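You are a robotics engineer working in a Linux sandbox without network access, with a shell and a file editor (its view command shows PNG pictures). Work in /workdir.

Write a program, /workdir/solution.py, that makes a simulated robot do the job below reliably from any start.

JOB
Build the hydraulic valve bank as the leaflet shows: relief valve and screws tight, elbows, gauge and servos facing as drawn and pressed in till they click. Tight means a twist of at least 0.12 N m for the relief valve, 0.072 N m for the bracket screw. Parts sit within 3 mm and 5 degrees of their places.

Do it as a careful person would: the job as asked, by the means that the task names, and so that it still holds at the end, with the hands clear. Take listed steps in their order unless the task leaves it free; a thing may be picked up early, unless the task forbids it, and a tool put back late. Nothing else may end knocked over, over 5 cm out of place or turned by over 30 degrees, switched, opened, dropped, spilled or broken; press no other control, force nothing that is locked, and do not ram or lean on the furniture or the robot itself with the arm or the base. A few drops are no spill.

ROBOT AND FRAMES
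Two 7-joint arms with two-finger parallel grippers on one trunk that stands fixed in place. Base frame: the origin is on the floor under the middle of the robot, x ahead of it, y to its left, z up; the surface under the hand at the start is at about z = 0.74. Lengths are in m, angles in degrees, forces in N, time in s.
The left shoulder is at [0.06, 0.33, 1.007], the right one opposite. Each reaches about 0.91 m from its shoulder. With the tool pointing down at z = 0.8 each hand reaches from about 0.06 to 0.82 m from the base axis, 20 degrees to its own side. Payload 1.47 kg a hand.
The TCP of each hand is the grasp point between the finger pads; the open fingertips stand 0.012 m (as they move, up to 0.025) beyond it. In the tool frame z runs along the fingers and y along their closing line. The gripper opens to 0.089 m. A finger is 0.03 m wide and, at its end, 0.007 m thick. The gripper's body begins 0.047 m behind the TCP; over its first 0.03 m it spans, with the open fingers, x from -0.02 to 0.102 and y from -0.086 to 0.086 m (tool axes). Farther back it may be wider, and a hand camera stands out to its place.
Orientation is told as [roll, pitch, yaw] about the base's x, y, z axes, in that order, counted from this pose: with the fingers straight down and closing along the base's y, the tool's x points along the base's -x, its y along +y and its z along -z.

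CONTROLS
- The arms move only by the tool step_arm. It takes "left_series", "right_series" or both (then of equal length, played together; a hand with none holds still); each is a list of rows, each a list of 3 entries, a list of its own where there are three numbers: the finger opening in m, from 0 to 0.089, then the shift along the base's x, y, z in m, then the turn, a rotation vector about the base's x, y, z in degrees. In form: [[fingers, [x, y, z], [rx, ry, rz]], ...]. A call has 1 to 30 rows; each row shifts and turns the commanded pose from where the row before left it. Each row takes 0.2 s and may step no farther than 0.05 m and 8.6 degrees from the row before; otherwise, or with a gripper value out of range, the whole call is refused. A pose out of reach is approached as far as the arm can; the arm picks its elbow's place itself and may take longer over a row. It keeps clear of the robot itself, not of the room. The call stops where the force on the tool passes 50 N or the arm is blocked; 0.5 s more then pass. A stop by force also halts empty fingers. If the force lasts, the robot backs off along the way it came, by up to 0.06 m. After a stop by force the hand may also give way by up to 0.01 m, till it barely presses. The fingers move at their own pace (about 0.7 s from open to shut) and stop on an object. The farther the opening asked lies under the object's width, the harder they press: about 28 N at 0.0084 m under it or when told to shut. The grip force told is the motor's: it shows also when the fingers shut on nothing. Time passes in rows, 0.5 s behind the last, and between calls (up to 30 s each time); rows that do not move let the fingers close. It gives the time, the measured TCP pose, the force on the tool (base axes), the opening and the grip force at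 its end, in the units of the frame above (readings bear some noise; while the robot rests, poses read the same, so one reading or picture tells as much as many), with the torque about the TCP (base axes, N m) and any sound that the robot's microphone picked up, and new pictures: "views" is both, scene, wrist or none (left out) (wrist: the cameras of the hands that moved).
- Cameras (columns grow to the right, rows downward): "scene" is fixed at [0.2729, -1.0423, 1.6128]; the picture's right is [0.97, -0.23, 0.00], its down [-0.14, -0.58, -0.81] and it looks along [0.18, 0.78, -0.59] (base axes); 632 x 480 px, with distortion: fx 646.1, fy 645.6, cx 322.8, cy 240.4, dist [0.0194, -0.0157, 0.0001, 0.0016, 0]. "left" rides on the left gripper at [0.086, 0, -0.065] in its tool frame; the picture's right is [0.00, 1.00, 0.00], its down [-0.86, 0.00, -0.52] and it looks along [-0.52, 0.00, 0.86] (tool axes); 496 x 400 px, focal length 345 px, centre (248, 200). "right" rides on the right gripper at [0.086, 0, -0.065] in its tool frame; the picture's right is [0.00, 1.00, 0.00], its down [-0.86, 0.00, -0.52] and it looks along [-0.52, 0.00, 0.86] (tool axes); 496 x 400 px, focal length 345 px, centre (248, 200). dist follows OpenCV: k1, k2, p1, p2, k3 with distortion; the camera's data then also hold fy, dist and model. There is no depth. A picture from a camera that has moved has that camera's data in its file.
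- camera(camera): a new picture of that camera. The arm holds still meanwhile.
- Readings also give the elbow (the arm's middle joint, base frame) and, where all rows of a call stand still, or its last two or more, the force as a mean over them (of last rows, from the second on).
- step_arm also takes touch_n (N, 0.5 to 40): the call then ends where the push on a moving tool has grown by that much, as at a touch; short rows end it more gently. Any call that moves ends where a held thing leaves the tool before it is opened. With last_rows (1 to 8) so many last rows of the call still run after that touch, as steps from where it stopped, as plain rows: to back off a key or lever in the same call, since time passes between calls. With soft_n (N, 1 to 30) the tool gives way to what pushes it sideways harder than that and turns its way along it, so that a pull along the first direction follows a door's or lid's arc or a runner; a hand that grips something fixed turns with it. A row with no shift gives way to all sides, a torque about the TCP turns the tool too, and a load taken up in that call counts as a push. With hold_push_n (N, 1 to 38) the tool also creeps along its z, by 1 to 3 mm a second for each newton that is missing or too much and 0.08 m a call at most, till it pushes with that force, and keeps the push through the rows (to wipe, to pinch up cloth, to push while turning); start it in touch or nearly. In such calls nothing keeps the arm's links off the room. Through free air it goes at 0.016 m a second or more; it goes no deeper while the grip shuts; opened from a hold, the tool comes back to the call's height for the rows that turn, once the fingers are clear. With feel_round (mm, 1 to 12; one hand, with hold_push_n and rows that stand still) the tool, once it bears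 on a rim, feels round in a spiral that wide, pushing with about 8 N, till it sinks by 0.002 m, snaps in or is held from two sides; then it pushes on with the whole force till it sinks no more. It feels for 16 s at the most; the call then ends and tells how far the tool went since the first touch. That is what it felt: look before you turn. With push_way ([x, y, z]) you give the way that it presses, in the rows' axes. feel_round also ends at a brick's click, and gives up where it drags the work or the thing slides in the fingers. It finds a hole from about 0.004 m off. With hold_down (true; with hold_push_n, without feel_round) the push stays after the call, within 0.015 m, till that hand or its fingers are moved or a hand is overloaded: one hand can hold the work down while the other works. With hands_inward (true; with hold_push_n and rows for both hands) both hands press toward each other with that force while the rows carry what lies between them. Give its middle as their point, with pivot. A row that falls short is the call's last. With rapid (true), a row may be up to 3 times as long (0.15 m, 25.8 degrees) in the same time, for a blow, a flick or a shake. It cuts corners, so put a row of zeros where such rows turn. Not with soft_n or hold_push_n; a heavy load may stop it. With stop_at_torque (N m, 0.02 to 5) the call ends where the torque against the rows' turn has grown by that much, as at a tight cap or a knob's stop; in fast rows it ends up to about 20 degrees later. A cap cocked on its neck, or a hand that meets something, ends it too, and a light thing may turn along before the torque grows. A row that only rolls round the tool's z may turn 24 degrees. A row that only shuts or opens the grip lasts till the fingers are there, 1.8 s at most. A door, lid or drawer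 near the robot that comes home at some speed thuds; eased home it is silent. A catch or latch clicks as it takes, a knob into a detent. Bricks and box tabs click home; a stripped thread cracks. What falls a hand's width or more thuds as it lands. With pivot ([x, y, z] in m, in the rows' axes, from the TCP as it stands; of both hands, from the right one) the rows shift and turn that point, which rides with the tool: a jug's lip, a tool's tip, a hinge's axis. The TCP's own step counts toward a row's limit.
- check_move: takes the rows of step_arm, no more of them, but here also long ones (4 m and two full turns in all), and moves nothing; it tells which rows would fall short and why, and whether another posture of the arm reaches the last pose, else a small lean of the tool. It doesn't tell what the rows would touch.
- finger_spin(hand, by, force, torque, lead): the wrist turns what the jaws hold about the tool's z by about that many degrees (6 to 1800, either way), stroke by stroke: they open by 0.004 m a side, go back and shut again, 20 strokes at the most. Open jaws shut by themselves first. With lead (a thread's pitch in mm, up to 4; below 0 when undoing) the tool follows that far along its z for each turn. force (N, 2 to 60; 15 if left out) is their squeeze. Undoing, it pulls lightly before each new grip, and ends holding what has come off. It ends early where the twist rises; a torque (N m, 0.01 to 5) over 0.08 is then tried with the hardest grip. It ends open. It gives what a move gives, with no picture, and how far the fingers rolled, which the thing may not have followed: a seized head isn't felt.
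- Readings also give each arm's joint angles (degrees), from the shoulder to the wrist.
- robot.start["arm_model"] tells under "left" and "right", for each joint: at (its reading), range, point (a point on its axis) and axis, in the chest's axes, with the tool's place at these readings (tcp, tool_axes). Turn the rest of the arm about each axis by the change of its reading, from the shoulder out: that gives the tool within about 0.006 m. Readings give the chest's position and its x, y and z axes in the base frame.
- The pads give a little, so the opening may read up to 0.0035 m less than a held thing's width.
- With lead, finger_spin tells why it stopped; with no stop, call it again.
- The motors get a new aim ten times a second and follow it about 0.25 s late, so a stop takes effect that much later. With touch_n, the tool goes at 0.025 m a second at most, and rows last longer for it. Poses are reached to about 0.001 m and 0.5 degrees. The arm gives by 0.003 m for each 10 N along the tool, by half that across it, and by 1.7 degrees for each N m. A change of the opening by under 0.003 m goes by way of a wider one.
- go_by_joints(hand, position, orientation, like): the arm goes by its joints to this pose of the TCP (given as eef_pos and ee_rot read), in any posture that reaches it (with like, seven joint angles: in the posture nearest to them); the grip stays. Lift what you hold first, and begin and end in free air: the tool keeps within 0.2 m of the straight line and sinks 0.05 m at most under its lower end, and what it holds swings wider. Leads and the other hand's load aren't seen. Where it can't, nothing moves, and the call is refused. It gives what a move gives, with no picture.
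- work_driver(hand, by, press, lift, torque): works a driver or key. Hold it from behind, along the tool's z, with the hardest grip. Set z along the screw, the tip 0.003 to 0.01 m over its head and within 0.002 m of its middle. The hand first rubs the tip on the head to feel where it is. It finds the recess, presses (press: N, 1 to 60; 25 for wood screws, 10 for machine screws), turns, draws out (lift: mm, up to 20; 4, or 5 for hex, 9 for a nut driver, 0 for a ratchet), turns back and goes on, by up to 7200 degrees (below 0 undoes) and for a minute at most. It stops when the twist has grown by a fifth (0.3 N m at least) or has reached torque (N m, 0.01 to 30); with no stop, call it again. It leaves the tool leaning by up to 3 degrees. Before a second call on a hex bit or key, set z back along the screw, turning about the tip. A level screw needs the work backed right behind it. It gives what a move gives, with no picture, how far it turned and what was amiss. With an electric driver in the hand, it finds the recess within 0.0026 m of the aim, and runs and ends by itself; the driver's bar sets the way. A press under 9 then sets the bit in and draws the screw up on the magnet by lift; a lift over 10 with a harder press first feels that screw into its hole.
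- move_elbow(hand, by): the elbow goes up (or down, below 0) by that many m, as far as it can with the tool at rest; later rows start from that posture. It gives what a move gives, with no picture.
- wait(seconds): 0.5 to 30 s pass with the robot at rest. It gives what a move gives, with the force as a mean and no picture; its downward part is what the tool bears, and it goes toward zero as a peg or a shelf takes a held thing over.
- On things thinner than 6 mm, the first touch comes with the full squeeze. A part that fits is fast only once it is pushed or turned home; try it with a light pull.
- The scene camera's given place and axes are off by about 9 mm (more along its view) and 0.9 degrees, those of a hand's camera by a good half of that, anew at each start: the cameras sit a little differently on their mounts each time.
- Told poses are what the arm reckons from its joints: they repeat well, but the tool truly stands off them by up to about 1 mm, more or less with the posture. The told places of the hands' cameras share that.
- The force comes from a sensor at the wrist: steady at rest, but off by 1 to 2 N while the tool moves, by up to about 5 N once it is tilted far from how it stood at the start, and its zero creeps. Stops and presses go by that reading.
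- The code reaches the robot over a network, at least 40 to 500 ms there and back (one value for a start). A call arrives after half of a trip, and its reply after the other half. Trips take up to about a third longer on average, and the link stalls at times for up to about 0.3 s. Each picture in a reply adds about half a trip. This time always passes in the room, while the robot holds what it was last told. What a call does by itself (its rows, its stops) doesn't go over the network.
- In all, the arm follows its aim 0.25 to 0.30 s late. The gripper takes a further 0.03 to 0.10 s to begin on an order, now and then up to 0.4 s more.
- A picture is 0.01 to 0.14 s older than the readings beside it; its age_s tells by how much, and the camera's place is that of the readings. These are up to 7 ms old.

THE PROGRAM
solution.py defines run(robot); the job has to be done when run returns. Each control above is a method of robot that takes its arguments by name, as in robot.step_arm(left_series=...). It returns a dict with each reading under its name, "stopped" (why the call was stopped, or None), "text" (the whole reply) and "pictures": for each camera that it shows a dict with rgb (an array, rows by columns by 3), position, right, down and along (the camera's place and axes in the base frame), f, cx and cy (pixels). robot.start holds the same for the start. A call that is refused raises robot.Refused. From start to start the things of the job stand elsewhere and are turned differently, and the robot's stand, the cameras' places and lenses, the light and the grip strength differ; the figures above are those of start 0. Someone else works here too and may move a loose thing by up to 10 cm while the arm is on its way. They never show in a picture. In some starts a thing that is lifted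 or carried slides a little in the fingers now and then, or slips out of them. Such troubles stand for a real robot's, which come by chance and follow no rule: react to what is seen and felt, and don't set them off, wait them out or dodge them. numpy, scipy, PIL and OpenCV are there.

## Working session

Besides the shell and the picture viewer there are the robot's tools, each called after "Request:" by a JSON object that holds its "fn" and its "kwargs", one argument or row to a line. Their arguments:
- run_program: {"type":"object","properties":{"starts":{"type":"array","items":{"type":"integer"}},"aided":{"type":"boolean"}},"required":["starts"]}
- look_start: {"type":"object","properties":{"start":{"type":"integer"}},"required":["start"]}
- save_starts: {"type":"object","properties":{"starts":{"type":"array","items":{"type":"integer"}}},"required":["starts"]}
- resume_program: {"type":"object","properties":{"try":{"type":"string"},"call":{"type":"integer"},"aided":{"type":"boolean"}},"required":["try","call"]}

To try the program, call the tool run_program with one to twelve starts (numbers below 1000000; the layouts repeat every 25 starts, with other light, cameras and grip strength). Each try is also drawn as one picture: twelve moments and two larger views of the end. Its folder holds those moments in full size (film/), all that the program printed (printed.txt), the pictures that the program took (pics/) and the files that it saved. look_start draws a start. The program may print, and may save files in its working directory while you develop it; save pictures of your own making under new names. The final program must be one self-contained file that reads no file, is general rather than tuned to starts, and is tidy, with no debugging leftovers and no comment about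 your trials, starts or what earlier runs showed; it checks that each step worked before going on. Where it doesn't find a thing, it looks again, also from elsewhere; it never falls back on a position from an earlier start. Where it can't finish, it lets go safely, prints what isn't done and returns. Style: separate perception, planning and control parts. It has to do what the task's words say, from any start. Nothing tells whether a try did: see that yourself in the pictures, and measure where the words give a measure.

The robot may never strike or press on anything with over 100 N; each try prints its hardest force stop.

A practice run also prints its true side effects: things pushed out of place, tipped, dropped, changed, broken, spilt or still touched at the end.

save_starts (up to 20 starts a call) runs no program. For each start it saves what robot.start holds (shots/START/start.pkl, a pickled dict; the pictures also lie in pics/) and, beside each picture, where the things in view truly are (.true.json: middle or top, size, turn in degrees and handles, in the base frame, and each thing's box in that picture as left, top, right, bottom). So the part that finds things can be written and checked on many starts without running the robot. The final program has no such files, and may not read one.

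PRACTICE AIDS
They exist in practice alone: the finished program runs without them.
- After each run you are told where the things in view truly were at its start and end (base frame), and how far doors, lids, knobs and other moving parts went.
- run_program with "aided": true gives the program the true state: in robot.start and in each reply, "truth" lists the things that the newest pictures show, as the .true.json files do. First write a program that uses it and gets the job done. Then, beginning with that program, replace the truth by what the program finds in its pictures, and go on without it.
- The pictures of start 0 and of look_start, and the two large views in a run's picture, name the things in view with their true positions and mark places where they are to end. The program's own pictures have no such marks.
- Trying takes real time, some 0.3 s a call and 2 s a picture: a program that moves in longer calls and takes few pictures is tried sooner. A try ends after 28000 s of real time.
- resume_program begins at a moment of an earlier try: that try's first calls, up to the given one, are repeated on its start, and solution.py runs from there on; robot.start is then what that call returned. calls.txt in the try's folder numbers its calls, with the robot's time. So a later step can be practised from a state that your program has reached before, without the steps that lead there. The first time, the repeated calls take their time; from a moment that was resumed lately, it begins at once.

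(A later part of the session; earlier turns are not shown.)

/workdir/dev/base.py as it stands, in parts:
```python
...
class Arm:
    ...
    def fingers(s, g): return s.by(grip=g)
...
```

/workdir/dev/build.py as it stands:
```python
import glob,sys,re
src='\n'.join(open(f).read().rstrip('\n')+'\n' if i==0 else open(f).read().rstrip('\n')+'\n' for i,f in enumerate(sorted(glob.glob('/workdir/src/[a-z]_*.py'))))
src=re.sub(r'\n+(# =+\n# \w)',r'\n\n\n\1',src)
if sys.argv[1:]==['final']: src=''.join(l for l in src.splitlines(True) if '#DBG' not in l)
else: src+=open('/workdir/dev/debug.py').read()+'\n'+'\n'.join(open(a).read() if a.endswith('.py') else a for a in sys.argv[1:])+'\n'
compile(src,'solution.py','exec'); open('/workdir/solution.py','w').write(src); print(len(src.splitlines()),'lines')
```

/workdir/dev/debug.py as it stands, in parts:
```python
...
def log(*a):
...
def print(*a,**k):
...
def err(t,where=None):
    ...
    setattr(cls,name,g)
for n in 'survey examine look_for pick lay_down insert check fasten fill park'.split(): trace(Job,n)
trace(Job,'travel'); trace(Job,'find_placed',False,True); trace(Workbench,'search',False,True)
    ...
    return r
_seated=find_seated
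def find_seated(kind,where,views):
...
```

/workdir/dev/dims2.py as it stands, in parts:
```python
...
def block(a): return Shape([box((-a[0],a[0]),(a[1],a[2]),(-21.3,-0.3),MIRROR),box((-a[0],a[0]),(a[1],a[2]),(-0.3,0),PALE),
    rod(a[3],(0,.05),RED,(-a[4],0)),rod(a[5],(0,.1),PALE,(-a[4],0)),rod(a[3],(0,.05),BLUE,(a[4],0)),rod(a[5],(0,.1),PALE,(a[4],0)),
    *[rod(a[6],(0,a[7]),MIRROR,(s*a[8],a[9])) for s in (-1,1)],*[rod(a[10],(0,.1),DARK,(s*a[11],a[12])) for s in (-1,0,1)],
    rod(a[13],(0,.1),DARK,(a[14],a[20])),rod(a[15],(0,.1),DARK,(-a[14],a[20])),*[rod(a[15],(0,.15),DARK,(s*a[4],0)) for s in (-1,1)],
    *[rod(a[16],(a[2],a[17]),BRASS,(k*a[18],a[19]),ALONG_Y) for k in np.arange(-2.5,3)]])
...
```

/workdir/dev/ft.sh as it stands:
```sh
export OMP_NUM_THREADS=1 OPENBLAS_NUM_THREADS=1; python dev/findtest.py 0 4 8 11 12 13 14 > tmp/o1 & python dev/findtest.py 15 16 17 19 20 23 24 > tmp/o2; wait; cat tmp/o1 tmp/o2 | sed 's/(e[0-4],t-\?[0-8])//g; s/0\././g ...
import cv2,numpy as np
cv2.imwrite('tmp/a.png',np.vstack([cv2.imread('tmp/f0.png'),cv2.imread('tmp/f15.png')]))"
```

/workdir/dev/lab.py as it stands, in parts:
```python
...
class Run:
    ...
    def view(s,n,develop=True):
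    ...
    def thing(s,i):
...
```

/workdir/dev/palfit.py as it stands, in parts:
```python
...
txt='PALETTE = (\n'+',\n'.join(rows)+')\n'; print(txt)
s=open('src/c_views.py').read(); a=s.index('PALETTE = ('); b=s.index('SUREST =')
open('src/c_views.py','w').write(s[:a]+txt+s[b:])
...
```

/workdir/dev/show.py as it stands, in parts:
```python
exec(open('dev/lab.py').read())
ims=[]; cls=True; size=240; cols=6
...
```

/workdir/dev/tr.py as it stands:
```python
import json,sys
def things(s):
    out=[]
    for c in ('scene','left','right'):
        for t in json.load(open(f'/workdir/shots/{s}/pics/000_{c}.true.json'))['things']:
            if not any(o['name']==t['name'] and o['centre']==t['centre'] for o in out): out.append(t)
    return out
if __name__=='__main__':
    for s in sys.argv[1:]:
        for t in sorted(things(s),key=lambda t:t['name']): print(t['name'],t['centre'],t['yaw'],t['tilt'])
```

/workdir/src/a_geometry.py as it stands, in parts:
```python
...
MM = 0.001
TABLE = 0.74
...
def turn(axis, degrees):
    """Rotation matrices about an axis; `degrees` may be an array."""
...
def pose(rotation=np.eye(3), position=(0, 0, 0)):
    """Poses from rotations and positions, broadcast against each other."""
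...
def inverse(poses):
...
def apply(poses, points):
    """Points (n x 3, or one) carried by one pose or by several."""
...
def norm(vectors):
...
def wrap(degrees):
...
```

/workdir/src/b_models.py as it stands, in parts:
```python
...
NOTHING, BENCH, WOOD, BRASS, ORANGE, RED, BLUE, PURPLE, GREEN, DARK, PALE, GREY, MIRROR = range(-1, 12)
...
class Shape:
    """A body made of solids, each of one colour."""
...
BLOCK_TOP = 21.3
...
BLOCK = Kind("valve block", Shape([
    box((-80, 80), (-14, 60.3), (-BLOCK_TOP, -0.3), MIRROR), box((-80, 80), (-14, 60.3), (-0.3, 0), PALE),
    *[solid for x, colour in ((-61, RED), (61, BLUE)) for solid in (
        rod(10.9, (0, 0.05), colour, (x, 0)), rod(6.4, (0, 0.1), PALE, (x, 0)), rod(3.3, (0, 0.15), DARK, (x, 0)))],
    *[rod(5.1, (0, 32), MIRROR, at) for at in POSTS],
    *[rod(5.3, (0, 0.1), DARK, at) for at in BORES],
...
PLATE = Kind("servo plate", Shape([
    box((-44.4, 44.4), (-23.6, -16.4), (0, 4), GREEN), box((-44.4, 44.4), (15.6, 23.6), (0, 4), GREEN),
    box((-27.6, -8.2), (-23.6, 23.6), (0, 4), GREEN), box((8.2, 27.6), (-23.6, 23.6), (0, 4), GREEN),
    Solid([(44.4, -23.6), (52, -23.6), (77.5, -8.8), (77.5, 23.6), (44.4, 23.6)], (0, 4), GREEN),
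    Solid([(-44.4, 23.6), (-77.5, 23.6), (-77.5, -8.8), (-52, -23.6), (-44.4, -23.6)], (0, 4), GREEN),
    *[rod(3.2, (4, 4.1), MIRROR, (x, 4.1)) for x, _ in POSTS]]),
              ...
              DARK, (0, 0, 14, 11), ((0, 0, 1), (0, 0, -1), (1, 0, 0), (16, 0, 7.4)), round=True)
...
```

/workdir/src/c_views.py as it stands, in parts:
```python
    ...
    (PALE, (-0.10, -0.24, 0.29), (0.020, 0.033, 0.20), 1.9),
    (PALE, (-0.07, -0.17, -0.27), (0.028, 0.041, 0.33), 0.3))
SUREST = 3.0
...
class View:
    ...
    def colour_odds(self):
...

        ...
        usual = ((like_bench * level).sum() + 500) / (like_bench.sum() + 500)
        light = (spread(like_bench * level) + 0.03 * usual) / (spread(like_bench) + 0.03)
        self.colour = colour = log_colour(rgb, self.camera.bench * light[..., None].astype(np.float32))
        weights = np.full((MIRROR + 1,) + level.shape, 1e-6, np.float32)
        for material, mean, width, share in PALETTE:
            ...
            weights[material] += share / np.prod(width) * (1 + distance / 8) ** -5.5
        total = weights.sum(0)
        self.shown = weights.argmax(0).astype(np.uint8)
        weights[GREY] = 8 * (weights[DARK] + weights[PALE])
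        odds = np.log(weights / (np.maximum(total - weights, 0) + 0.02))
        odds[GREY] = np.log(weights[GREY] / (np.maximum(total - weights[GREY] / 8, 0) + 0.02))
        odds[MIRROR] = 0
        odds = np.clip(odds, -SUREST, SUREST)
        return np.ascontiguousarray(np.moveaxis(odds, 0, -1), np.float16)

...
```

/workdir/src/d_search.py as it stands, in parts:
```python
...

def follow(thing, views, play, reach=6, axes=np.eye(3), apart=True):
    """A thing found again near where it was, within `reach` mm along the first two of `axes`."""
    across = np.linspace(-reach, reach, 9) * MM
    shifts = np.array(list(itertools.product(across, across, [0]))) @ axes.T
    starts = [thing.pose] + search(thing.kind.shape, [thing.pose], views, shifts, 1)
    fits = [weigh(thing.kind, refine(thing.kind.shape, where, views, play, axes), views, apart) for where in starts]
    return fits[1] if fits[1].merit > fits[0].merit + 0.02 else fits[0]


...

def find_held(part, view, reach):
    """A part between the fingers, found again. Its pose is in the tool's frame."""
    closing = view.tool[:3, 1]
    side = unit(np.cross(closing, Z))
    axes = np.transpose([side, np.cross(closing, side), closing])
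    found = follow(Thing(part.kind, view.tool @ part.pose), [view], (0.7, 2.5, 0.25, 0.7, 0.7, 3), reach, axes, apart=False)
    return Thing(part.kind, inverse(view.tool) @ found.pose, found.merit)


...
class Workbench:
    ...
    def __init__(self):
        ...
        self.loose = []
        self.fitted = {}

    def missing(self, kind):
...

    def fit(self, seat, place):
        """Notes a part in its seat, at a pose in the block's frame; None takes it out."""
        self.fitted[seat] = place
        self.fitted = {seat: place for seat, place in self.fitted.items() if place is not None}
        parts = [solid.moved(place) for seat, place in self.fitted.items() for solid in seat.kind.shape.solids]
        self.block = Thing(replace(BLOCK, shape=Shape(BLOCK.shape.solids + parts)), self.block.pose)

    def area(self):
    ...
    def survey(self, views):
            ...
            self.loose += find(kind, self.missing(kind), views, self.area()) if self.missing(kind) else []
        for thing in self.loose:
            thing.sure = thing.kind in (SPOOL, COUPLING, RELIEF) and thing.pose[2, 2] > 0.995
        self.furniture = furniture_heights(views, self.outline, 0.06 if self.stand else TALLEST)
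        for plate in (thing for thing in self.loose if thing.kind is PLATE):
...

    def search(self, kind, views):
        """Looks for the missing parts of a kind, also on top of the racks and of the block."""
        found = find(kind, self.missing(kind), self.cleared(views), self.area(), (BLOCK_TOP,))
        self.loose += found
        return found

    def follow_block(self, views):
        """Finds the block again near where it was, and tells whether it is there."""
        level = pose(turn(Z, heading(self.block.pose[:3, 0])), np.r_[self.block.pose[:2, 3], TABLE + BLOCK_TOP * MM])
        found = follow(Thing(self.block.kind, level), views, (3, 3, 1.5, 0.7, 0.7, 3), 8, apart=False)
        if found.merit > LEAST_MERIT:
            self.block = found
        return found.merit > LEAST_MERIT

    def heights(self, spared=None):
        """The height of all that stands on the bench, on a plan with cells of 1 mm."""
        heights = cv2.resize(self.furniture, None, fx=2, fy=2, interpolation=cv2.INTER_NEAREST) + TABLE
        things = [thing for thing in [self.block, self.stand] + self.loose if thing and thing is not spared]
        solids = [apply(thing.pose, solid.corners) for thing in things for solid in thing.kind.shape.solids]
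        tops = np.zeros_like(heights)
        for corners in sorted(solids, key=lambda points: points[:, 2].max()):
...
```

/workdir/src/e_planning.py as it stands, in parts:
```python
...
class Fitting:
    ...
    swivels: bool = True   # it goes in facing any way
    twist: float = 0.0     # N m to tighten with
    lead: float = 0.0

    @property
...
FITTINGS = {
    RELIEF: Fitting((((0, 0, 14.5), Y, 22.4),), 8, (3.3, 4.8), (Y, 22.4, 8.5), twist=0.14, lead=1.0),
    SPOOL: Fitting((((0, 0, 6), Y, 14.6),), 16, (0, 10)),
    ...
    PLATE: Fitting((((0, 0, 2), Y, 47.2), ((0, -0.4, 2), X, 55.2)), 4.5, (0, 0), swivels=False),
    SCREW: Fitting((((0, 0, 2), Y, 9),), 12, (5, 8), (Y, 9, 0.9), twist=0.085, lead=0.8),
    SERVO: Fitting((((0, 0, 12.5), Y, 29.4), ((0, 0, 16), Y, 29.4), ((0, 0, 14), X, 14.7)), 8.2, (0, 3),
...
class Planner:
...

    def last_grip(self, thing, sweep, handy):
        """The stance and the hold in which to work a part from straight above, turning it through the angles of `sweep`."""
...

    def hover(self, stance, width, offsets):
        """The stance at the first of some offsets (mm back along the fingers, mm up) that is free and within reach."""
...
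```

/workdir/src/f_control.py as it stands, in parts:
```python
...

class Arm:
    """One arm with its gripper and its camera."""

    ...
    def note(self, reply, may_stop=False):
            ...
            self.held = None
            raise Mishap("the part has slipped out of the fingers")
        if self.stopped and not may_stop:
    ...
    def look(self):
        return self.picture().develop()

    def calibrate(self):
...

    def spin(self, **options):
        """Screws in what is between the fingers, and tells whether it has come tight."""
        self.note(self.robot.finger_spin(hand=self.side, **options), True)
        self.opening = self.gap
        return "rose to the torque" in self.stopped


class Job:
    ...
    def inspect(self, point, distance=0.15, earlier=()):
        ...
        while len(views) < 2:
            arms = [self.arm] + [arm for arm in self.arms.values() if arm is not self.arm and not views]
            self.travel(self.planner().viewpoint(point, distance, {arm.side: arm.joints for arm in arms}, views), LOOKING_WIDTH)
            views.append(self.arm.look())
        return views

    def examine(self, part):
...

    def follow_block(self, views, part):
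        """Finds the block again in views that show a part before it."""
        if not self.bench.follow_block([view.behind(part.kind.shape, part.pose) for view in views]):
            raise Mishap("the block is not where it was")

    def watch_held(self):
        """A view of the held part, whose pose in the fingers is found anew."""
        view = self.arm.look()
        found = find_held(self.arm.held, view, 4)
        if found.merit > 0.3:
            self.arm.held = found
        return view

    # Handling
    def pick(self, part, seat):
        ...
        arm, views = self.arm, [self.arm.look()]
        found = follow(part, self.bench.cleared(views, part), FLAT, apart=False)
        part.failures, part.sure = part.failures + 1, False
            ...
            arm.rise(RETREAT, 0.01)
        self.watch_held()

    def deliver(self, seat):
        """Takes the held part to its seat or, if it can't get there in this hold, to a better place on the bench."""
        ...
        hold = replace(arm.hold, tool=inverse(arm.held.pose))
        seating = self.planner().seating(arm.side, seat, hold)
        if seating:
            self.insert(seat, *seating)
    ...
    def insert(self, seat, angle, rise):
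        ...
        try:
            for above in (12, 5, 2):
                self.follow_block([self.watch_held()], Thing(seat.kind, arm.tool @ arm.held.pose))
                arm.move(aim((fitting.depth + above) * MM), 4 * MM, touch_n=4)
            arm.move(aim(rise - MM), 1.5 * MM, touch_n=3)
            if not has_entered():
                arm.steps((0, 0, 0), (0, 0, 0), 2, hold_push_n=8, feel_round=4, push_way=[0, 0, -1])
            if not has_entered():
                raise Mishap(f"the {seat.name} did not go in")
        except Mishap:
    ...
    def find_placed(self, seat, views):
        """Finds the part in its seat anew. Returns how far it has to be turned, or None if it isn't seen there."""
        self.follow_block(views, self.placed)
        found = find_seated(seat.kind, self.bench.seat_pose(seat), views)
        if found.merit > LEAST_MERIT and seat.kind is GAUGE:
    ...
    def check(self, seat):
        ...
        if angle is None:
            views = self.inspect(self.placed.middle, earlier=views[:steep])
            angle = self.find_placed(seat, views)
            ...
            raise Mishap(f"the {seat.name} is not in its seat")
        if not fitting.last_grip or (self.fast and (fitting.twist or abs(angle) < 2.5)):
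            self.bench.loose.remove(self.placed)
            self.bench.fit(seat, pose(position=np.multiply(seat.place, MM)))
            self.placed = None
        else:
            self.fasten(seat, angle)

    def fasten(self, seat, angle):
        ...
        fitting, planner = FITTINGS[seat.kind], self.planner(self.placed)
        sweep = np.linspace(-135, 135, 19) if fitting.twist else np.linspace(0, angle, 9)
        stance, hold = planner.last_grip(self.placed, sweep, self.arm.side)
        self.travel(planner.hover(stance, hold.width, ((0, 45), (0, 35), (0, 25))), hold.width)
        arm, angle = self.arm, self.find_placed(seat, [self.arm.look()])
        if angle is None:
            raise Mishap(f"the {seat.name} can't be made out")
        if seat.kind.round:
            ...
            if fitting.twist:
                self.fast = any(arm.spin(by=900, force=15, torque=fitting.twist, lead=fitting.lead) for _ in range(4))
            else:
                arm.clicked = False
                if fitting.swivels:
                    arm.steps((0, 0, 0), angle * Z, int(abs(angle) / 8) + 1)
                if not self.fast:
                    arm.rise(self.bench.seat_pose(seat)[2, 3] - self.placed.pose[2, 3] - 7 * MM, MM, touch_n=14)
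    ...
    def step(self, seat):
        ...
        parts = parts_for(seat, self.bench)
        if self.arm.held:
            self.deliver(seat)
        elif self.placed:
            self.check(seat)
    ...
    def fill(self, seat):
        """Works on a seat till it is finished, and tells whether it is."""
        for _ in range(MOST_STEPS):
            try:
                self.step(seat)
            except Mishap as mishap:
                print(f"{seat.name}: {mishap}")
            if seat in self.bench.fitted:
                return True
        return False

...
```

```bash
cd /workdir && python - <<'E'
import re
p='src/c_views.py'; s=open(p).read()
s=s.replace("""    (PALE, (-0.07, -0.17, -0.27), (0.028, 0.041, 0.33), 0.3))""","""    (PALE, (-0.07, -0.17, -0.27), (0.028, 0.041, 0.33), 0.3),
    (GREY, (-0.09, -0.25, -0.45), (0.030, 0.045, 0.13), 0.5))""")
s=s.replace("""        light = (spread(like_bench * level) + 0.03 * usual) / (spread(like_bench) + 0.03)
""","""        light = (spread(like_bench * level) + 0.03 * usual) / (spread(like_bench) + 0.03)
        light = np.maximum(light, 0.75 * usual)
""")
s=s.replace("""        total = weights.sum(0)
        self.shown = weights.argmax(0).astype(np.uint8)
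        weights[GREY] = 8 * (weights[DARK] + weights[PALE])
        odds = np.log(weights / (np.maximum(total - weights, 0) + 0.02))
        odds[GREY] = np.log(weights[GREY] / (np.maximum(total - weights[GREY] / 8, 0) + 0.02))
        odds[MIRROR] = 0
""","""        total, greys = weights.sum(0), weights[DARK:MIRROR].sum(0)
        weights[[DARK, PALE]] += weights[GREY]
        self.shown = weights[:GREY].argmax(0).astype(np.uint8)
        weights[GREY] = greys
        odds = np.log(weights / (np.maximum(total - weights, 0) + 0.02))
        odds[GREY] += 2
        odds[MIRROR] = 0
""")
open(p,'w').write(s)
E
cat > tmp/c1.py <<'E'
exec(open('dev/lab.py').read())
for name in ('023_start8','023_start7','023_start0'):
    R=Run(name); out=[]
    for i,f in enumerate(R.fits):
        if f['tag']!='fit':
            t=R.thing(i); out.append(f"{t.kind.name[:3]}{t.merit:.2f}>{weigh(t.kind,t.pose,[R.view(n) for n in f['views']],False).merit:.2f}")
    print(' '.join(out[:45]).replace('0.','.'))
E
python tmp/c1.py;  bash dev/ft.sh | cut -c1-200
```

```text
rel.90>.90 rel.82>.89 rel.62>.86 val.93>.88 rel.40>.71 val.97>.91 rel.37>.68 val.95>.89 val.96>.95 rel.43>.88 val.96>.95 rel.51>.90 val.94>.94 rel.38>.82
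rel.86>.87 rel.90>.90 rel.91>.91 val.94>.88 rel.91>.92 val.96>.91 rel.91>.93 val.96>.90 val.96>.92 rel.94>.96 val.95>.94 rel.91>.95 val.93>.88 rel.95>.97 spo.92>.92 spo.80>.80 spo.85>.85 val.93>.92 spo.87>.87 val.93>.91 spo.87>.87 val.93>.91 val.93>.92 spo.60>.60 spo.90>.90 spo.88>.88 spo.88>.88 val.95>.96 spo.88>.88 val.96>.95 spo.89>.89 val.94>.93 val.95>.94 spo.68>.68 spo.91>.91 spo.82>.82 spo.86>.86 val.92>.85 spo.89>.89 val.93>.85 spo.87>.87 val.94>.86 val.91>.87 spo.71>.71 cou.89>.89
rel.88>.88 rel.91>.92 rel.93>.94 rel.94>.94 val.94>.88 rel.94>.95 val.93>.88 rel.95>.95 val.94>.88 val.94>.90 rel.98>.99 val.94>.91 rel.96>.97 val.31>.31 val.29>.29 val.30>.29 val.29>.29 val.32>.32 val.29>.29 val.29>.29 val.28>.28
0 14s blo:.94/.41 sta:.56 pla:.65 ser:.83,.78,.73 elb:.75(e6,t0) elb:.68 cou:.85,.84,.81 val:.79 gau:.96,n2 spo:.85,.84,.74 scr:.56,.55/.54
4 18s blo:.94/.48 sta:.60 pla:.65 ser:.81,.79,.78 elb:.70 elb:.50 cou:.85,.74,.74 val:.87 gau:.94,n-12 spo:.81,.81,.80 scr:.72,.68
8 20s blo:.94/.41 sta:.59/.33 pla:.74 ser:.83,.82,.80 elb:.70/.32 elb:.67 cou:.85,.82,.81 val:.90 gau:.93,n2 spo:.91,.89,.86 scr:.64,.61
11 17s blo:.95/.64 sta:.76 pla:.50 ser:.87,.80,.74 elb:.67 elb:.66 cou:.80,.79,.78 val:.85 gau:.99,n-0 spo:.85,.84,.70 scr:.70,.68
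12 12s blo:.93/.31 sta:.71 pla:.76 ser:.85,.85,.81 elb:.74 elb:.68 cou:.85,.85,.75 val:.82 gau:.98,n1 spo:.88,.87,.86/.32 scr:.59,.59/.45
13 14s blo:.94/.55 sta:.50 pla:.71 ser:.83,.79,.77 elb:.70 elb:.71(e5,t0) cou:.80,.78,.78 val:.72 gau:.96,n-0 spo:.83,.68,.56 scr:.70,.69
14 17s blo:.94/.63 sta:.65/.32 pla:.61 ser:.83,.82,.82/.30 elb:.74 elb:.70 cou:.83,.82,.78 val:.82 gau:.99,n1 spo:.88,.84,.84 scr:.75,.74
15 16s blo:.95/.51 sta:.60 pla:.44 ser:.83,.83,.79 elb:.71 elb:.62 cou:.83,.79,.79 val:.87 gau:.75,nodial spo:.90,.86,.81 scr:.66,.66
16 15s blo:.93/.40 sta:.78/.39 pla:.80 ser:.85,.81,.79/.31 elb:.62(e7,t-7) elb:.73(e6,t0)/.63 cou:.80,.80,.76 val:.85 gau:.98,n-2 spo:.90,.89,.87 scr:.63,.59
17 17s blo:.92/.52 sta:.55/.36 pla:.65 ser:.83,.81,.68 elb:.69 elb:.48(e570,t-0) cou:.84,.83,.78 val:.90 gau:.99,n-1 spo:.87,.87,.86 scr:.59,.52
19 17s blo:.94/.45 sta:.75 pla:.50 ser:.83,.82,.79 elb:.73 elb:.71 cou:.81,.79,.77 val:.87 gau:.98,n-0/.32 spo:.84,.82,.82 scr:.76,.61
20 16s blo:.88/.49 sta:.76 pla:.71 ser:.83,.82,.81 elb:.73 elb:.67 cou:.85,.83,.83 val:.83 gau:.99,n-1 spo:.85,.85,.82 scr:.65,.65
23 17s blo:.94/.50 sta:.43 pla:.77 ser:.87,.85,.84/.36 elb:.72 elb:.70 cou:.84,.81,.79/.31 val:.86 gau:.99,n-4 spo:.88,.87,.87 scr:.68,.66/.50
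24 17s blo:.94/.45 sta:!MISSING/.41 pla:!MISSING/.34 ser:.81,.80,.79 elb:.68 elb:.56(e7,t-11) cou:.79,.77,.74 val:.81 gau:.93,n1 spo:.85,.82,.80 scr:.68!MISSING
```

```bash
cd /workdir && python - <<'E'
def sub(p,pairs):
    s=open(p).read()
    for a,b in pairs:
        assert s.count(a)==1,(p,a,s.count(a)); s=s.replace(a,b)
    open(p,'w').write(s)
sub('src/d_search.py',[
('''def follow(thing, views, play, reach=6, axes=np.eye(3), apart=True):
    """A thing found again near where it was, within `reach` mm along the first two of `axes`."""
    across = np.linspace(-reach, reach, 9) * MM
    shifts = np.array(list(itertools.product(across, across, [0]))) @ axes.T
    starts = [thing.pose] + search(thing.kind.shape, [thing.pose], views, shifts, 1)
    fits = [weigh(thing.kind, refine(thing.kind.shape, where, views, play, axes), views, apart) for where in starts]
''','''def follow(thing, views, play, reach=(6, 6), axes=np.eye(3)):
    """A thing found again near where it was, within `reach` mm along the first two of `axes`."""
    shifts = np.array(list(itertools.product(*np.outer(reach, np.linspace(-MM, MM, 9)), [0]))) @ axes.T
    starts = [thing.pose] + search(thing.kind.shape, [thing.pose], views, shifts, 1)
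    fits = [weigh(thing.kind, refine(thing.kind.shape, where, views, play, axes), views, apart=False) for where in starts]
'''),
('''def find_held(part, view, reach):
    """A part between the fingers, found again. Its pose is in the tool's frame."""
''','''def find_held(part, view):
    """The pose of a part between the fingers, in the tool's frame: as it was, unless it has plainly slid down or tipped."""
'''),
('''    found = follow(Thing(part.kind, view.tool @ part.pose), [view], (0.7, 2.5, 0.25, 0.7, 0.7, 3), reach, axes, apart=False)
    return Thing(part.kind, inverse(view.tool) @ found.pose, found.merit)
''','''    before = weigh(part.kind, view.tool @ part.pose, [view], apart=False)
    found = follow(before, [view], (0.2, 0.7, 0.25, 0.7, 0.7, 1), (1, 8), axes)
    moved = norm(apply(found.pose, part.kind.shape.corners) - apply(before.pose, part.kind.shape.corners)).max()
    return inverse(view.tool) @ found.pose if moved > 2.5 * MM and found.merit > max(LEAST_MERIT, before.merit + 0.1) else part.pose
'''),
('''        found = find(kind, self.missing(kind), self.cleared(views), self.area(), (BLOCK_TOP,))
''','''        floors = (BLOCK_TOP,) + (BLOCK_TOP + PLATE_TOP,) * any(seat.kind is PLATE for seat in self.fitted)
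        found = find(kind, self.missing(kind), self.cleared(views), self.area(), floors)
'''),
('''        found = follow(Thing(self.block.kind, level), views, (3, 3, 1.5, 0.7, 0.7, 3), 8, apart=False)
        if found.merit > LEAST_MERIT:
            self.block = found
        return found.merit > LEAST_MERIT
''','''        found = follow(Thing(self.block.kind, level), views, (3, 3, 1.5, 0.7, 0.7, 3), (8, 8))
        self.block.sure = found.merit > 0.55
        if self.block.sure:
            self.block.pose = found.pose
        return self.block.sure

    def find_block(self, views):
        """Looks for the block after it has moved, and tells whether it is found."""
        for found in find(self.block.kind, 1, self.cleared(views, self.block), self.area()):
            self.block.pose, self.block.sure = found.pose, True
        return self.block.sure
'''),
('''    def fit(self, seat, place):
        """Notes a part in its seat, at a pose in the block's frame; None takes it out."""
        self.fitted[seat] = place
        self.fitted = {seat: place for seat, place in self.fitted.items() if place is not None}
        parts = [solid.moved(place) for seat, place in self.fitted.items() for solid in seat.kind.shape.solids]
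        self.block = Thing(replace(BLOCK, shape=Shape(BLOCK.shape.solids + parts)), self.block.pose)
''','''    def fit(self, seat):
        """Notes that a seat is finished. Its part belongs to the block from now on."""
        self.fitted.append(seat)
        part = [solid.moved(pose(position=np.multiply(seat.place, MM))) for solid in seat.kind.shape.solids]
        self.block.kind = replace(BLOCK, shape=Shape(self.block.kind.shape.solids + part))
'''),
("        self.fitted = {}\n","        self.fitted = []\n"),
('''        for thing in self.loose:
            thing.sure = thing.kind in (SPOOL, COUPLING, RELIEF) and thing.pose[2, 2] > 0.995
''','''        for thing in filter(None, self.loose + [self.block]):
            thing.sure = thing is self.block or (thing.kind in (SPOOL, COUPLING, RELIEF) and thing.pose[2, 2] > 0.995)
'''),
])
s=open('src/e_planning.py').read()
a=s.index("    def last_grip(self"); b=s.index("    def hover(self")
s=s[:a]+'''    def last_grip(self, thing, angle, handy):
        """How to work a part from straight above: the stance, the hold, and as much of a turn by `angle` as there is room for."""
        axis, width, tips = FITTINGS[thing.kind].last_grip
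        holds = [hold_at((0, 0, tips + 1), side * axis, width, 0, 0, 1) for side in (1, -1)]
        tools = (turned_about(thing.kind, thing.pose)[:, None] @ np.array([hold.tool for hold in holds])).reshape(-1, 4, 4)
        sweep, choices = np.linspace(0, angle, 13), []
        tightness = np.array([self.obstacles.tightness(tools @ pose(turn(Z, -part)), width * MM, -0.5 * MM) for part in sweep])
        for side, chain in self.chains.items():
            strain, joints = self.reach(side, tools)
            rolls = joints[:, 6] + np.outer(sweep, chain.forward(joints)[2][:, 6, 2])
            free = np.logical_and.accumulate(np.isfinite(tightness) & (abs(rolls) < chain.high[6]))
            costs = np.where(free[1], strain + np.where(free, tightness, 15).mean(0) + 0.5 * (side != handy), np.inf)
            best = costs.argmin()
            choices.append((costs[best], side, Stance(side, tools[best], joints[best]), sweep[free[:, best].sum() - 1]))
        cost, _, stance, room = min(choices)
        if np.isinf(cost):
            raise Mishap(f"the {thing.kind.name} can't be reached from above")
        return stance, Hold(inverse(thing.pose) @ stance.tool, width * MM), room

'''+s[b:]
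s=s.replace("""    twist: float = 0.0     # N m to tighten with
    lead: float = 0.0
""","""    twist: float = 0.0     # N m to tighten with,
    push: float = 0.0      # and how far the arm is sprung down meanwhile to keep the block from turning
""").replace("twist=0.14, lead=1.0","twist=0.16, push=2.5").replace("twist=0.085, lead=0.8","twist=0.085, push=0.4")
open('src/e_planning.py','w').write(s)
sub('src/f_control.py',[
('''    def spin(self, **options):
        """Screws in what is between the fingers, and tells whether it has come tight."""
        self.note(self.robot.finger_spin(hand=self.side, **options), True)
        self.opening = self.gap
        return "rose to the torque" in self.stopped
''','''    def roll(self, angle, step=20, **options):
        """Turns the hand about its own axis, counter-clockwise as seen from above."""
        return self.steps((0, 0, 0), -angle * self.tool[:3, 2], int(abs(angle) / step) + 1, **options)

    def stroke(self, start, width, angle, push, step, twist):
        """Grips, turns and goes back open to the pose `start`. Tells whether the turn met a twist."""
        self.set_fingers(0)
        self.rise(-push)
        roll = self.joints[6]
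        self.roll(angle, step, stop_at_torque=twist)
        met = "rose to the torque" in self.stopped
        self.set_fingers(width + PLAY)
        self.roll(np.copysign(self.joints[6] - roll, -angle))
        self.move(start)
        return met

    def screw_in(self, width, angle, fitting):
        """Runs a part down its thread and tightens it slowly. Tells whether it has come tight."""
        stroke = functools.partial(self.stroke, self.tool, width)
        return (any(stroke(angle, fitting.push * MM, 20, fitting.twist / 2) for _ in range(int(3000 / abs(angle))))
                and any(stroke(max(angle, -90), fitting.push * MM, 3, fitting.twist) for _ in range(4)))
'''),
('''            arms = [self.arm] + [arm for arm in self.arms.values() if arm is not self.arm and not views]
''','''            arms = [self.arm] + [arm for arm in self.arms.values() if arm is not self.arm and not (views or self.arm.held)]
'''),
('''        return self.picture().develop()
''','''        """A view without the held part, whose pose in the fingers is checked first."""
        view = self.picture().develop()
        if not self.held:
            return view
        self.held.pose = find_held(self.held, view)
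        return view.behind(self.held.kind.shape, self.tool @ self.held.pose)
'''),
('''    def follow_block(self, views, part):
        """Finds the block again in views that show a part before it."""
        if not self.bench.follow_block([view.behind(part.kind.shape, part.pose) for view in views]):
            raise Mishap("the block is not where it was")

    def watch_held(self):
        """A view of the held part, whose pose in the fingers is found anew."""
        view = self.arm.look()
        found = find_held(self.arm.held, view, 4)
        if found.merit > 0.3:
            self.arm.held = found
        return view
''','''    def follow_block(self, views):
        if not self.bench.follow_block(views):
            raise Mishap("the block is not where it was")

    def look_for_block(self):
        """Finds the block after it has moved. The part that stands in its seat has gone along."""
        before = self.bench.block.pose
        self.bench.block.failures += 1
        self.arm.rise(max(0, TABLE + 0.16 - self.arm.tool[2, 3]))
        if not self.bench.find_block(self.inspect(self.bench.block.middle, 0.24 + 0.04 * (self.bench.block.failures % 4))):
            raise Mishap("the block is not to be seen")
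        if self.placed:
            self.placed.pose = self.bench.block.pose @ inverse(before) @ self.placed.pose
'''),
("FLAT, apart=False)","FLAT)"),
("        self.watch_held()\n\n","        arm.look()\n\n"),
("        seating = self.planner().seating(arm.side, seat, hold)\n","        seating = arm.held.failures < 3 and self.planner().seating(arm.side, seat, hold)\n"),
('''            for above in (12, 5, 2):
                self.follow_block([self.watch_held()], Thing(seat.kind, arm.tool @ arm.held.pose))
''','''            for above in (10, 4, 2):
                self.follow_block([arm.look()])
'''),
('''            if not has_entered():
                raise Mishap(f"the {seat.name} did not go in")
''','''            if not has_entered():
                arm.held.failures += 1
                raise Mishap(f"the {seat.name} did not go in")
'''),
('''        self.follow_block(views, self.placed)
''','''        self.follow_block([view.behind(seat.kind.shape, self.placed.pose) for view in views])
'''),
("earlier=views[:steep])","earlier=views if steep else ())"),
('''        if not fitting.last_grip or (self.fast and (fitting.twist or abs(angle) < 2.5)):
            self.bench.loose.remove(self.placed)
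            self.bench.fit(seat, pose(position=np.multiply(seat.place, MM)))
            self.placed = None
        else:
            self.fasten(seat, angle)
''','''        height = (self.placed.pose - self.bench.seat_pose(seat))[2, 3] / MM
        home = height < 2 and (self.fast or not fitting.last_grip)
        if home and not (fitting.clicks and abs(angle) > (2.5 if fitting.swivels else 90)):
            self.bench.loose.remove(self.placed)
            self.bench.fit(seat)
            self.placed = None
        elif fitting.last_grip and height < fitting.depth and (fitting.swivels or abs(angle) < 90):
            self.fast = home
            self.fasten(seat, -200 if fitting.twist else angle * fitting.swivels)
        else:
            self.placed.sure, self.placed = True, None
            raise Mishap(f"the {seat.name} sits askew")
'''),
('''        sweep = np.linspace(-135, 135, 19) if fitting.twist else np.linspace(0, angle, 9)
        stance, hold = planner.last_grip(self.placed, sweep, self.arm.side)
''','''        stance, hold, room = planner.last_grip(self.placed, angle, self.arm.side)
'''),
('''        arm, angle = self.arm, self.find_placed(seat, [self.arm.look()])
        if angle is None:
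''','''        arm, needed = self.arm, self.find_placed(seat, [self.arm.look()])
        if needed is None:
'''),
('''                self.fast = any(arm.spin(by=900, force=15, torque=fitting.twist, lead=fitting.lead) for _ in range(4))
''','''                self.fast = arm.screw_in(hold.width, room, fitting)
'''),
('''                    arm.steps((0, 0, 0), angle * Z, int(abs(angle) / 8) + 1)
''','''                    arm.roll(room + wrap(needed - angle), 8)
'''),
('''        if self.arm.held:
            self.deliver(seat)
''','''        if not self.bench.block.sure:
            self.look_for_block()
        elif self.arm.held:
            self.deliver(seat)
'''),
('''        for _ in range(MOST_STEPS):
            try:
                self.step(seat)
            except Mishap as mishap:
                print(f"{seat.name}: {mishap}")
''','''        for _ in range(MOST_STEPS):
            try:
                self.step(seat)
            except Mishap as mishap:
                print(f"{seat.name}: {mishap}")
                if isinstance(mishap, Slip):
                    self.last_seen = self.arm.tool[:3, 3]
'''),
('''            raise Mishap("the part has slipped out of the fingers")''','''            raise Slip("the part has slipped out of the fingers")'''),
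('''class Arm:
''','''class Slip(Mishap):
    """The held part has left the fingers."""


class Arm:
'''),
])
sub('dev/debug.py',[
("for n in 'survey examine look_for pick","for n in 'survey examine look_for look_for_block pick"),
("_seated=find_seated","""_held=find_held
def find_held(part,view):
    r=_held(part,view); log('     HELD',('SLID' if r is not part.pose else 'kept'),err(Thing(part.kind,view.tool@r)).split('up')[1]); return r
_seated=find_seated"""),
])
E
cat > dev/edit.py <<'E'
def sub(p,pairs):
    s=open(p).read()
    for a,b in pairs:
        assert s.count(a)==1,(p,a,s.count(a)); s=s.replace(a,b)
    open(p,'w').write(s)
E
python dev/build.py "MOST_STEPS=14"
```

```text
1929 lines
```

Request:
{"fn": "run_program", "kwargs": {
  "starts": [7,0,8],
  "aided": true
}}

```text
start 7: the program ran to its end; ended at 1582 s after 1240 calls; force stops 0; side effects: none; picture: runs/024_start7/film.png
truly, at the start (base frame, m): valve block middle [0.565, 0.037, 0.767], turned -95.0 degrees; valve spool middle [0.403, 0.204, 0.756], turned 148.0 degrees; shaft coupling middle [0.477, 0.338, 0.748], turned -123.0 degrees; valve spool middle [0.689, 0.164, 0.756], turned 96.0 degrees; shaft coupling middle [0.464, 0.071, 0.748], turned 30.0 degrees; valve spool middle [0.436, -0.098, 0.756], turned 9.0 degrees; shaft coupling middle [0.683, 0.096, 0.748], turned -103.0 degrees; servo plate middle [0.673, -0.02, 0.754], turned -95.0 degrees; valve servo middle [0.55, 0.355, 0.747], turned -163.0 degrees; valve servo middle [0.475, -0.026, 0.747], turned 174.0 degrees; valve servo middle [0.734, 0.329, 0.747], turned 15.0 degrees; red elbow middle [0.493, -0.089, 0.746], turned -98.0 degrees; blue elbow middle [0.419, -0.038, 0.746], turned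 22.0 degrees; pressure gauge middle [0.6, -0.111, 0.754], turned 98.0 degrees; relief valve middle [0.419, -0.304, 0.754], turned -90.0 degrees; bracket screw middle [0.754, 0.033, 0.748], turned 10.0 degrees
truly, at the end (base frame, m): valve block middle [0.569, -0.008, 0.767], turned -100.0 degrees; valve spool middle [0.403, 0.204, 0.756], turned 148.0 degrees; shaft coupling middle [0.477, 0.338, 0.748], turned -123.0 degrees; valve spool middle [0.436, -0.098, 0.756], turned 9.0 degrees; servo plate middle [0.673, -0.02, 0.754], turned -95.0 degrees; valve servo middle [0.55, 0.355, 0.747], turned -163.0 degrees; valve servo middle [0.475, -0.026, 0.747], turned 174.0 degrees; red elbow middle [0.493, -0.089, 0.746], turned -98.0 degrees; blue elbow middle [0.419, -0.038, 0.746], turned 22.0 degrees; relief valve middle [0.537, -0.023, 0.767], turned 86.0 degrees; bracket screw middle [0.474, -0.333, 0.748], turned -27.0 degrees; quick coupler middle [0.471, -0.574, 0.756], turned -100.0 degrees; lifting magnet middle [0.47, -0.675, 0.762], turned -90.0 degrees; breaker attachment middle [0.597, -0.646, 0.756], turned -35.0 degrees
Not done: relief valve, spool 1, spool 2, spool 3, coupling 1, coupling 2, coupling 3, blue elbow, red elbow, gauge, servo plate, bracket screw 1, bracket screw 2, servo 1, servo 2, servo 3

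start 0: the program ran to its end; ended at 1290 s after 1052 calls; force stops 0; side effects: none; picture: runs/024_start0/film.png
truly, at the start (base frame, m): valve block middle [0.564, -0.005, 0.767], turned -96.0 degrees; valve spool middle [0.537, 0.166, 0.756], turned 146.0 degrees; shaft coupling middle [0.725, 0.225, 0.748], turned -162.0 degrees; valve spool middle [0.475, 0.078, 0.756], turned 41.0 degrees; shaft coupling middle [0.476, 0.313, 0.748], turned 82.0 degrees; valve spool middle [0.441, -0.011, 0.756], turned -161.0 degrees; shaft coupling middle [0.729, 0.261, 0.748], turned -128.0 degrees; servo plate middle [0.67, -0.013, 0.754], turned -88.0 degrees; valve servo middle [0.538, 0.255, 0.747], turned 45.0 degrees; valve servo middle [0.608, 0.338, 0.747], turned -63.0 degrees; valve servo middle [0.651, 0.248, 0.758], turned -14.0 degrees; red elbow middle [0.409, -0.084, 0.746], turned 10.0 degrees; blue elbow middle [0.404, -0.342, 0.746], turned -90.0 degrees; pressure gauge middle [0.517, -0.307, 0.754], turned 82.0 degrees; relief valve middle [0.413, -0.196, 0.754], turned -171.0 degrees; bracket screw middle [0.559, -0.317, 0.748], turned -111.0 degrees
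truly, at the end (base frame, m): valve block middle [0.552, -0.025, 0.767], turned -64.0 degrees; valve spool middle [0.537, 0.166, 0.756], turned 146.0 degrees; shaft coupling middle [0.725, 0.225, 0.748], turned -162.0 degrees; valve spool middle [0.475, 0.078, 0.756], turned 41.0 degrees; shaft coupling middle [0.476, 0.313, 0.748], turned 82.0 degrees; valve spool middle [0.441, -0.011, 0.756], turned -161.0 degrees; shaft coupling middle [0.729, 0.261, 0.748], turned -128.0 degrees; servo plate middle [0.67, -0.013, 0.754], turned -88.0 degrees; valve servo middle [0.538, 0.255, 0.747], turned 45.0 degrees; valve servo middle [0.608, 0.338, 0.747], turned -63.0 degrees; valve servo middle [0.651, 0.248, 0.758], turned -14.0 degrees; red elbow middle [0.409, -0.084, 0.746], turned 10.0 degrees; blue elbow middle [0.404, -0.342, 0.746], turned -90.0 degrees; pressure gauge middle [0.517, -0.307, 0.754], turned 82.0 degrees; relief valve middle [0.536, -0.056, 0.767], turned -111.0 degrees; bracket screw middle [0.559, -0.317, 0.748], turned -111.0 degrees
Not done: relief valve, spool 1, spool 2, spool 3, coupling 1, coupling 2, coupling 3, blue elbow, red elbow, gauge, servo plate, bracket screw 1, bracket screw 2, servo 1, servo 2, servo 3

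start 8: the program ran to its end; ended at 889 s after 778 calls; force stops 0; side effects: none; picture: runs/024_start8/film.png
truly, at the start (base frame, m): valve block middle [0.542, -0.022, 0.767], turned 79.0 degrees; valve spool middle [0.425, 0.173, 0.756], turned -62.0 degrees; shaft coupling middle [0.64, 0.064, 0.748], turned 59.0 degrees; valve spool middle [0.438, 0.302, 0.756], turned 144.0 degrees; shaft coupling middle [0.7, 0.199, 0.748], turned 38.0 degrees; valve spool middle [0.5, 0.308, 0.756], turned -103.0 degrees; shaft coupling middle [0.513, -0.147, 0.748], turned -100.0 degrees; servo plate middle [0.672, -0.044, 0.754], turned -92.0 degrees; valve servo middle [0.594, 0.336, 0.747], turned -113.0 degrees; valve servo middle [0.55, 0.179, 0.747], turned -46.0 degrees; valve servo middle [0.675, 0.278, 0.747], turned 107.0 degrees; red elbow middle [0.53, -0.294, 0.746], turned 170.0 degrees; blue elbow middle [0.694, -0.168, 0.746], turned 52.0 degrees; pressure gauge middle [0.41, -0.043, 0.754], turned 67.0 degrees; relief valve middle [0.436, -0.405, 0.754], turned 143.0 degrees; bracket screw middle [0.487, -0.38, 0.748], turned 177.0 degrees
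truly, at the end (base frame, m): valve spool middle [0.438, 0.302, 0.756], turned 144.0 degrees; valve spool middle [0.5, 0.308, 0.756], turned -103.0 degrees; valve servo middle [0.594, 0.336, 0.747], turned -113.0 degrees; valve servo middle [0.675, 0.278, 0.747], turned 107.0 degrees; bracket screw middle [0.487, -0.38, 0.748], turned 177.0 degrees; quick coupler middle [0.471, -0.624, 0.756], turned -100.0 degrees; lifting magnet middle [0.47, -0.725, 0.762], turned -90.0 degrees; breaker attachment middle [0.597, -0.696, 0.756], turned -35.0 degrees; cross screwdriver middle [0.631, -0.341, 0.841], turned -92.0 degrees
Not done: relief valve, spool 1, spool 2, spool 3, coupling 1, coupling 2, coupling 3, blue elbow, red elbow, gauge, servo plate, bracket screw 1, bracket screw 2, servo 1, servo 2, servo 3
```

```bash
cd /workdir && cat > dev/lg.sh <<'E'
# usage: lg.sh run_start from to [grep -v pattern]
grep -v "~ fit" runs/${1/_/_start}/log.txt | awk -v a=$2 -v b=$3 '{n=substr($2,2)+0; if (n>=a && n<=b) print}' | grep -v -E "${4:-XXXX}" | sed -E 's/ +/ /g; s/\[ /[/g; s/stop_at_torque/sat/; s/\{.touch_n.: ([0-9.]+)\}/t\1/; s/ \(left hand\)| \(right hand\)//; s/the twist at the wrist rose to the torque asked for/TWIST/; s/; the commanded.*//; s/; the comm?a?n?d?e?d?$//' | cut -c1-${W:-170}
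E
bash dev/lg.sh 024_7 60 200 "moved|travel"
```

```text
 114.2 #61 ~ follow 22 (v61) relief valve m0.88 [418.6 -305.6 748.1] yaw0.8 up[0 0 100] e[-0.4 -1.6 0.1] tyaw-90.0 tilt0
 118.2 #62 . step t6 [417.8 -302.2 795.3] f [0.1 0.3 0.1] tz0.0 gap29.6 g0.1 j7 -12.2 
 120.6 #63 . step t4 [418. -303.3 780.8] f [0.6 0.2 0.3] tz-0.02 gap29.6 g0.1 j7 -12.0 
 121.7 #64 . step t4 [418. -303.2 779.1] f [0.2 0.1 0.1] tz0.0 gap29.6 g0.0 j7 -12.0 
 124.9 #67 ~ follow 23 (v67) relief valve m0.92 [417.7 -305.1 791.8] yaw0.8 up[-1 0 100] e[-1.3 -1.1 -1.2] tyaw-90.0 tilt2
 124.9 #67 HELD kept [0 0 100] e[-1.2 -0.9 0.1] tyaw-90.0 tilt2
 124.9 #67 = seating (-90, 0.0033) 
 124.9 #67 insert relief valve -90 0.0033
 129.9 #69 ~ follow 24 (v69) relief valve m0.94 [533.5 19.7 801.9] yaw174.9 up[0 0 100] e[-0.6 -0.3 -1.1] tyaw85.0 tilt1
 129.9 #69 HELD kept [0 0 100] e[-0.3 -0.3 -0.1] tyaw85.0 tilt1
 129.9 #69 ~ follow 25 (v69) valve block m0.96 [535.2 38.9 760.5] yaw-95.0 up[0 1 100] e[-1.4 -0.6] tyaw-95.0
 133.0 #70 . step t4 [534. 15.8 809.2] f [0.3 0.1 0.2] tz0.01 gap22.8 g27.9 j7 141.4 
 133.0 #71 ~ follow 26 (v71) relief valve m0.94 [533.5 18.2 777.3] yaw175.0 up[0 0 100] e[-0.5 -0.8 -1.7] tyaw85.0 tilt1
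 133.0 #71 HELD kept [0 0 100] e[-0.4 -0.9 -0.8] tyaw85.0 tilt1
 133.0 #71 ~ follow 27 (v71) valve block m0.95 [535.4 38.5 760.5] yaw-95.1 up[0 0 100] e[-1.2 -1. ] tyaw-95.0
 135.2 #72 . step t4 [534. 14.7 804.1] f [0.2 0.3 0.1] tz0.01 gap22.8 g27.5 j7 141.6 
 135.2 #73 ~ follow 28 (v73) relief valve m0.94 [533.5 17.1 772.1] yaw175.0 up[0 0 100] e[-0.5 -0.9 -0.9] tyaw85.0 tilt1
 135.2 #73 HELD kept [0 0 100] e[-0.4 -1. 0.1] tyaw85.0 tilt1
 135.2 #73 ~ follow 29 (v73) valve block m0.95 [535.9 38.5 761. ] yaw-95.1 up[1 1 100] e[-0.7 -1. ] tyaw-95.0
 137.2 #74 . step t4 [534.8 16. 801.6] f [0.2 0.2 0.3] tz0.0 gap22.8 g27.8 j7 141.6 
 139.1 #75 . step t3 [534.3 15.3 795.9] f [0.9 0.8 2. ] tz0.03 gap22.8 g28.4 j7 141.2 
 142.0 #77 check relief valve
 142.0 #78 ~ follow 30 (v78) valve block m0.95 [535.1 38.7 761.1] yaw-95.0 up[0 0 100] e[-0.5 -0.8] tyaw-95.0
 142.0 #78 ~ seated 31 (v78) relief valve m0.97 [533.5 18.2 764.7] yaw-93.7 up[1 1 100] e[-0.5 0.3 -0.3] tyaw85.0 tilt0
 142.0 #78 off [-0.4 0.2 3.6]
 142.0 #78 = find_placed -1.298 
 142.0 #78 fasten relief valve -200
 142.0 #78 = last_grip (left [533.5 18.2 797.7] tilt0 q[29 31 5 104 -3 45 137], hold w22 slant0 [0. 0. 33.], -200) 
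 144.4 #80 ~ follow 32 (v80) valve block m0.97 [534.9 38. 760.7] yaw-95.0 up[0 0 100] e[-0.7 -1.5] tyaw-95.0
 144.4 #80 ~ seated 33 (v80) relief valve m0.96 [533.2 17.1 764.1] yaw-93.0 up[3 1 100] e[-0.8 -0.7 -0.9] tyaw85.0 tilt0
 144.4 #80 off [-0.1 0.2 3.3]
 144.4 #80 = find_placed -1.985 
 147.4 #81 . step t6 [533.3 17.3 812.4] f [0.4 0. 0.1] tz0.0 gap29.6 g0.1 j7 136.2 
 149.9 #82 . step t4 [533.4 17. 797.6] f [0.4 0.5 0.2] tz0.01 gap29.6 g0.2 j7 136.3 
 216.9 #115 . step {'sat': 0.08} [534.5 17.6 797.2] f [0.9 0.4 0. ] tz-0.12 gap22.8 g27.8 j7 77.3 stopped in row 5: the torque grew by the amount asked
 224.8 #121 . step {'sat': 0.08} [533.8 16.3 797.4] f [-0.1 0.3 0.5] tz-0.1 gap22.8 g28.0 j7 132.4 stopped in row 2: the torque grew by the amount asked
 232.0 #127 . step {'sat': 0.08} [534. 16.8 797.6] f [0.4 -0.1 -0.1] tz-0.11 gap22.8 g28.0 j7 131.6 stopped in row 2: the torque grew by the amount asked
 239.0 #133 . step {'sat': 0.08} [533.4 16.3 797.3] f [0.1 0.4 -0.1] tz-0.1 gap22.8 g27.4 j7 133.1 stopped in row 2: the torque grew by the amount asked
 246.0 #139 . step {'sat': 0.08} [533.4 16.9 797. ] f [0.3 0.5 -0.2] tz-0.12 gap22.8 g28.0 j7 133.1 stopped in row 2: the torque grew by the amount asked
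 252.8 #145 . step {'sat': 0.08} [533.2 16.3 798. ] f [-0.1 -0.4 0. ] tz-0.1 gap22.8 g27.7 j7 134.3 stopped in row 2: the torque grew by the amount asked
 259.8 #151 . step {'sat': 0.08} [533.1 16.5 797.9] f [-0.2 0.1 0.4] tz-0.13 gap22.8 g27.7 j7 133.1 stopped in row 2: the torque grew by the amount asked
 266.8 #157 . step {'sat': 0.08} [533. 16.6 797.7] f [-0.3 -0.7 -0.2] tz-0.14 gap22.8 g28.2 j7 133.4 stopped in row 2: the torque grew by the amount asked
 274.1 #163 . step {'sat': 0.08} [533.4 17. 797.7] f [0.3 -0.3 0.3] tz-0.1 gap22.8 g27.5 j7 133.7 stopped in row 2: the torque grew by the amount asked
 281.1 #169 . step {'sat': 0.08} [533.1 16.7 797.7] f [-0.6 0.1 0. ] tz-0.1 gap22.8 g27.9 j7 133.3 stopped in row 2: the torque grew by the amount asked
 286.7 #173 check relief valve
 286.7 #174 ~ follow 34 (v174) valve block m0.96 [536. 35.3 760.8] yaw-98.1 up[0 0 100] e[-0.8 -0.7] tyaw-98.0
 286.7 #174 ~ seated 35 (v174) relief valve m0.96 [533.2 14.6 760.6] yaw-95.0 up[3 1 100] e[-0.9 -0.2 -0.4] tyaw92.0 tilt0
 286.7 #174 off [-0.1 0.2 -0.3]
 286.7 #174 = find_placed -3.09 
 286.7 #174 fasten relief valve -200
 286.7 #174 = last_grip (left [533.2 14.6 793.5] tilt0 q[30 31 5 104 -3 45 136], hold w22 slant0 [-0. 0. 33.], -200) 
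 289.1 #176 ~ follow 36 (v176) valve block m0.95 [536.4 35.3 760.8] yaw-98.1 up[0 0 100] e[-0.4 -0.7] tyaw-98.0
 289.1 #176 ~ seated 37 (v176) relief valve m0.96 [533.7 14.6 760.5] yaw-95.6 up[2 1 100] e[-0.4 -0.2 -0.5] tyaw92.0 tilt0
 289.1 #176 off [-0.2 0.2 -0.3]
 289.1 #176 = find_placed -2.484 
 292.0 #177 . step t6 [533. 13.7 810.1] f [0.1 0.1 0. ] tz0.02 gap29.6 g0.0 j7 135.7 
 294.7 #178 . step t4 [534.2 14.9 793.3] f [0.2 -0.2 0.1] tz0.01 gap29.6 g0.1 j7 135.2 
 298.2 #181 . step {'sat': 0.08} [534. 14.7 793.6] f [-0.3 0.2 0.1] tz-0.14 gap22.8 g27.5 j7 134.2 stopped in row 2: the torque grew by the amount asked
 305.4 #187 . step {'sat': 0.08} [533.5 13.8 793.6] f [1.2 -0.8 0. ] tz-0.11 gap22.8 g27.5 j7 132.7 stopped in row 2: the torque grew by the amount asked
 312.3 #193 . step {'sat': 0.08} [533.7 14.5 793.7] f [0.3 0. 0.1] tz-0.06 gap22.4 g27.4 j7 133.4 stopped in row 2: the torque grew by the amount asked
 319.6 #199 . step {'sat': 0.08} [534.3 14.5 793.6] f [0.4 0.1 0. ] tz-0.07 gap22.4 g27.2 j7 133.4 stopped in row 2: the torque grew by the amount asked
```

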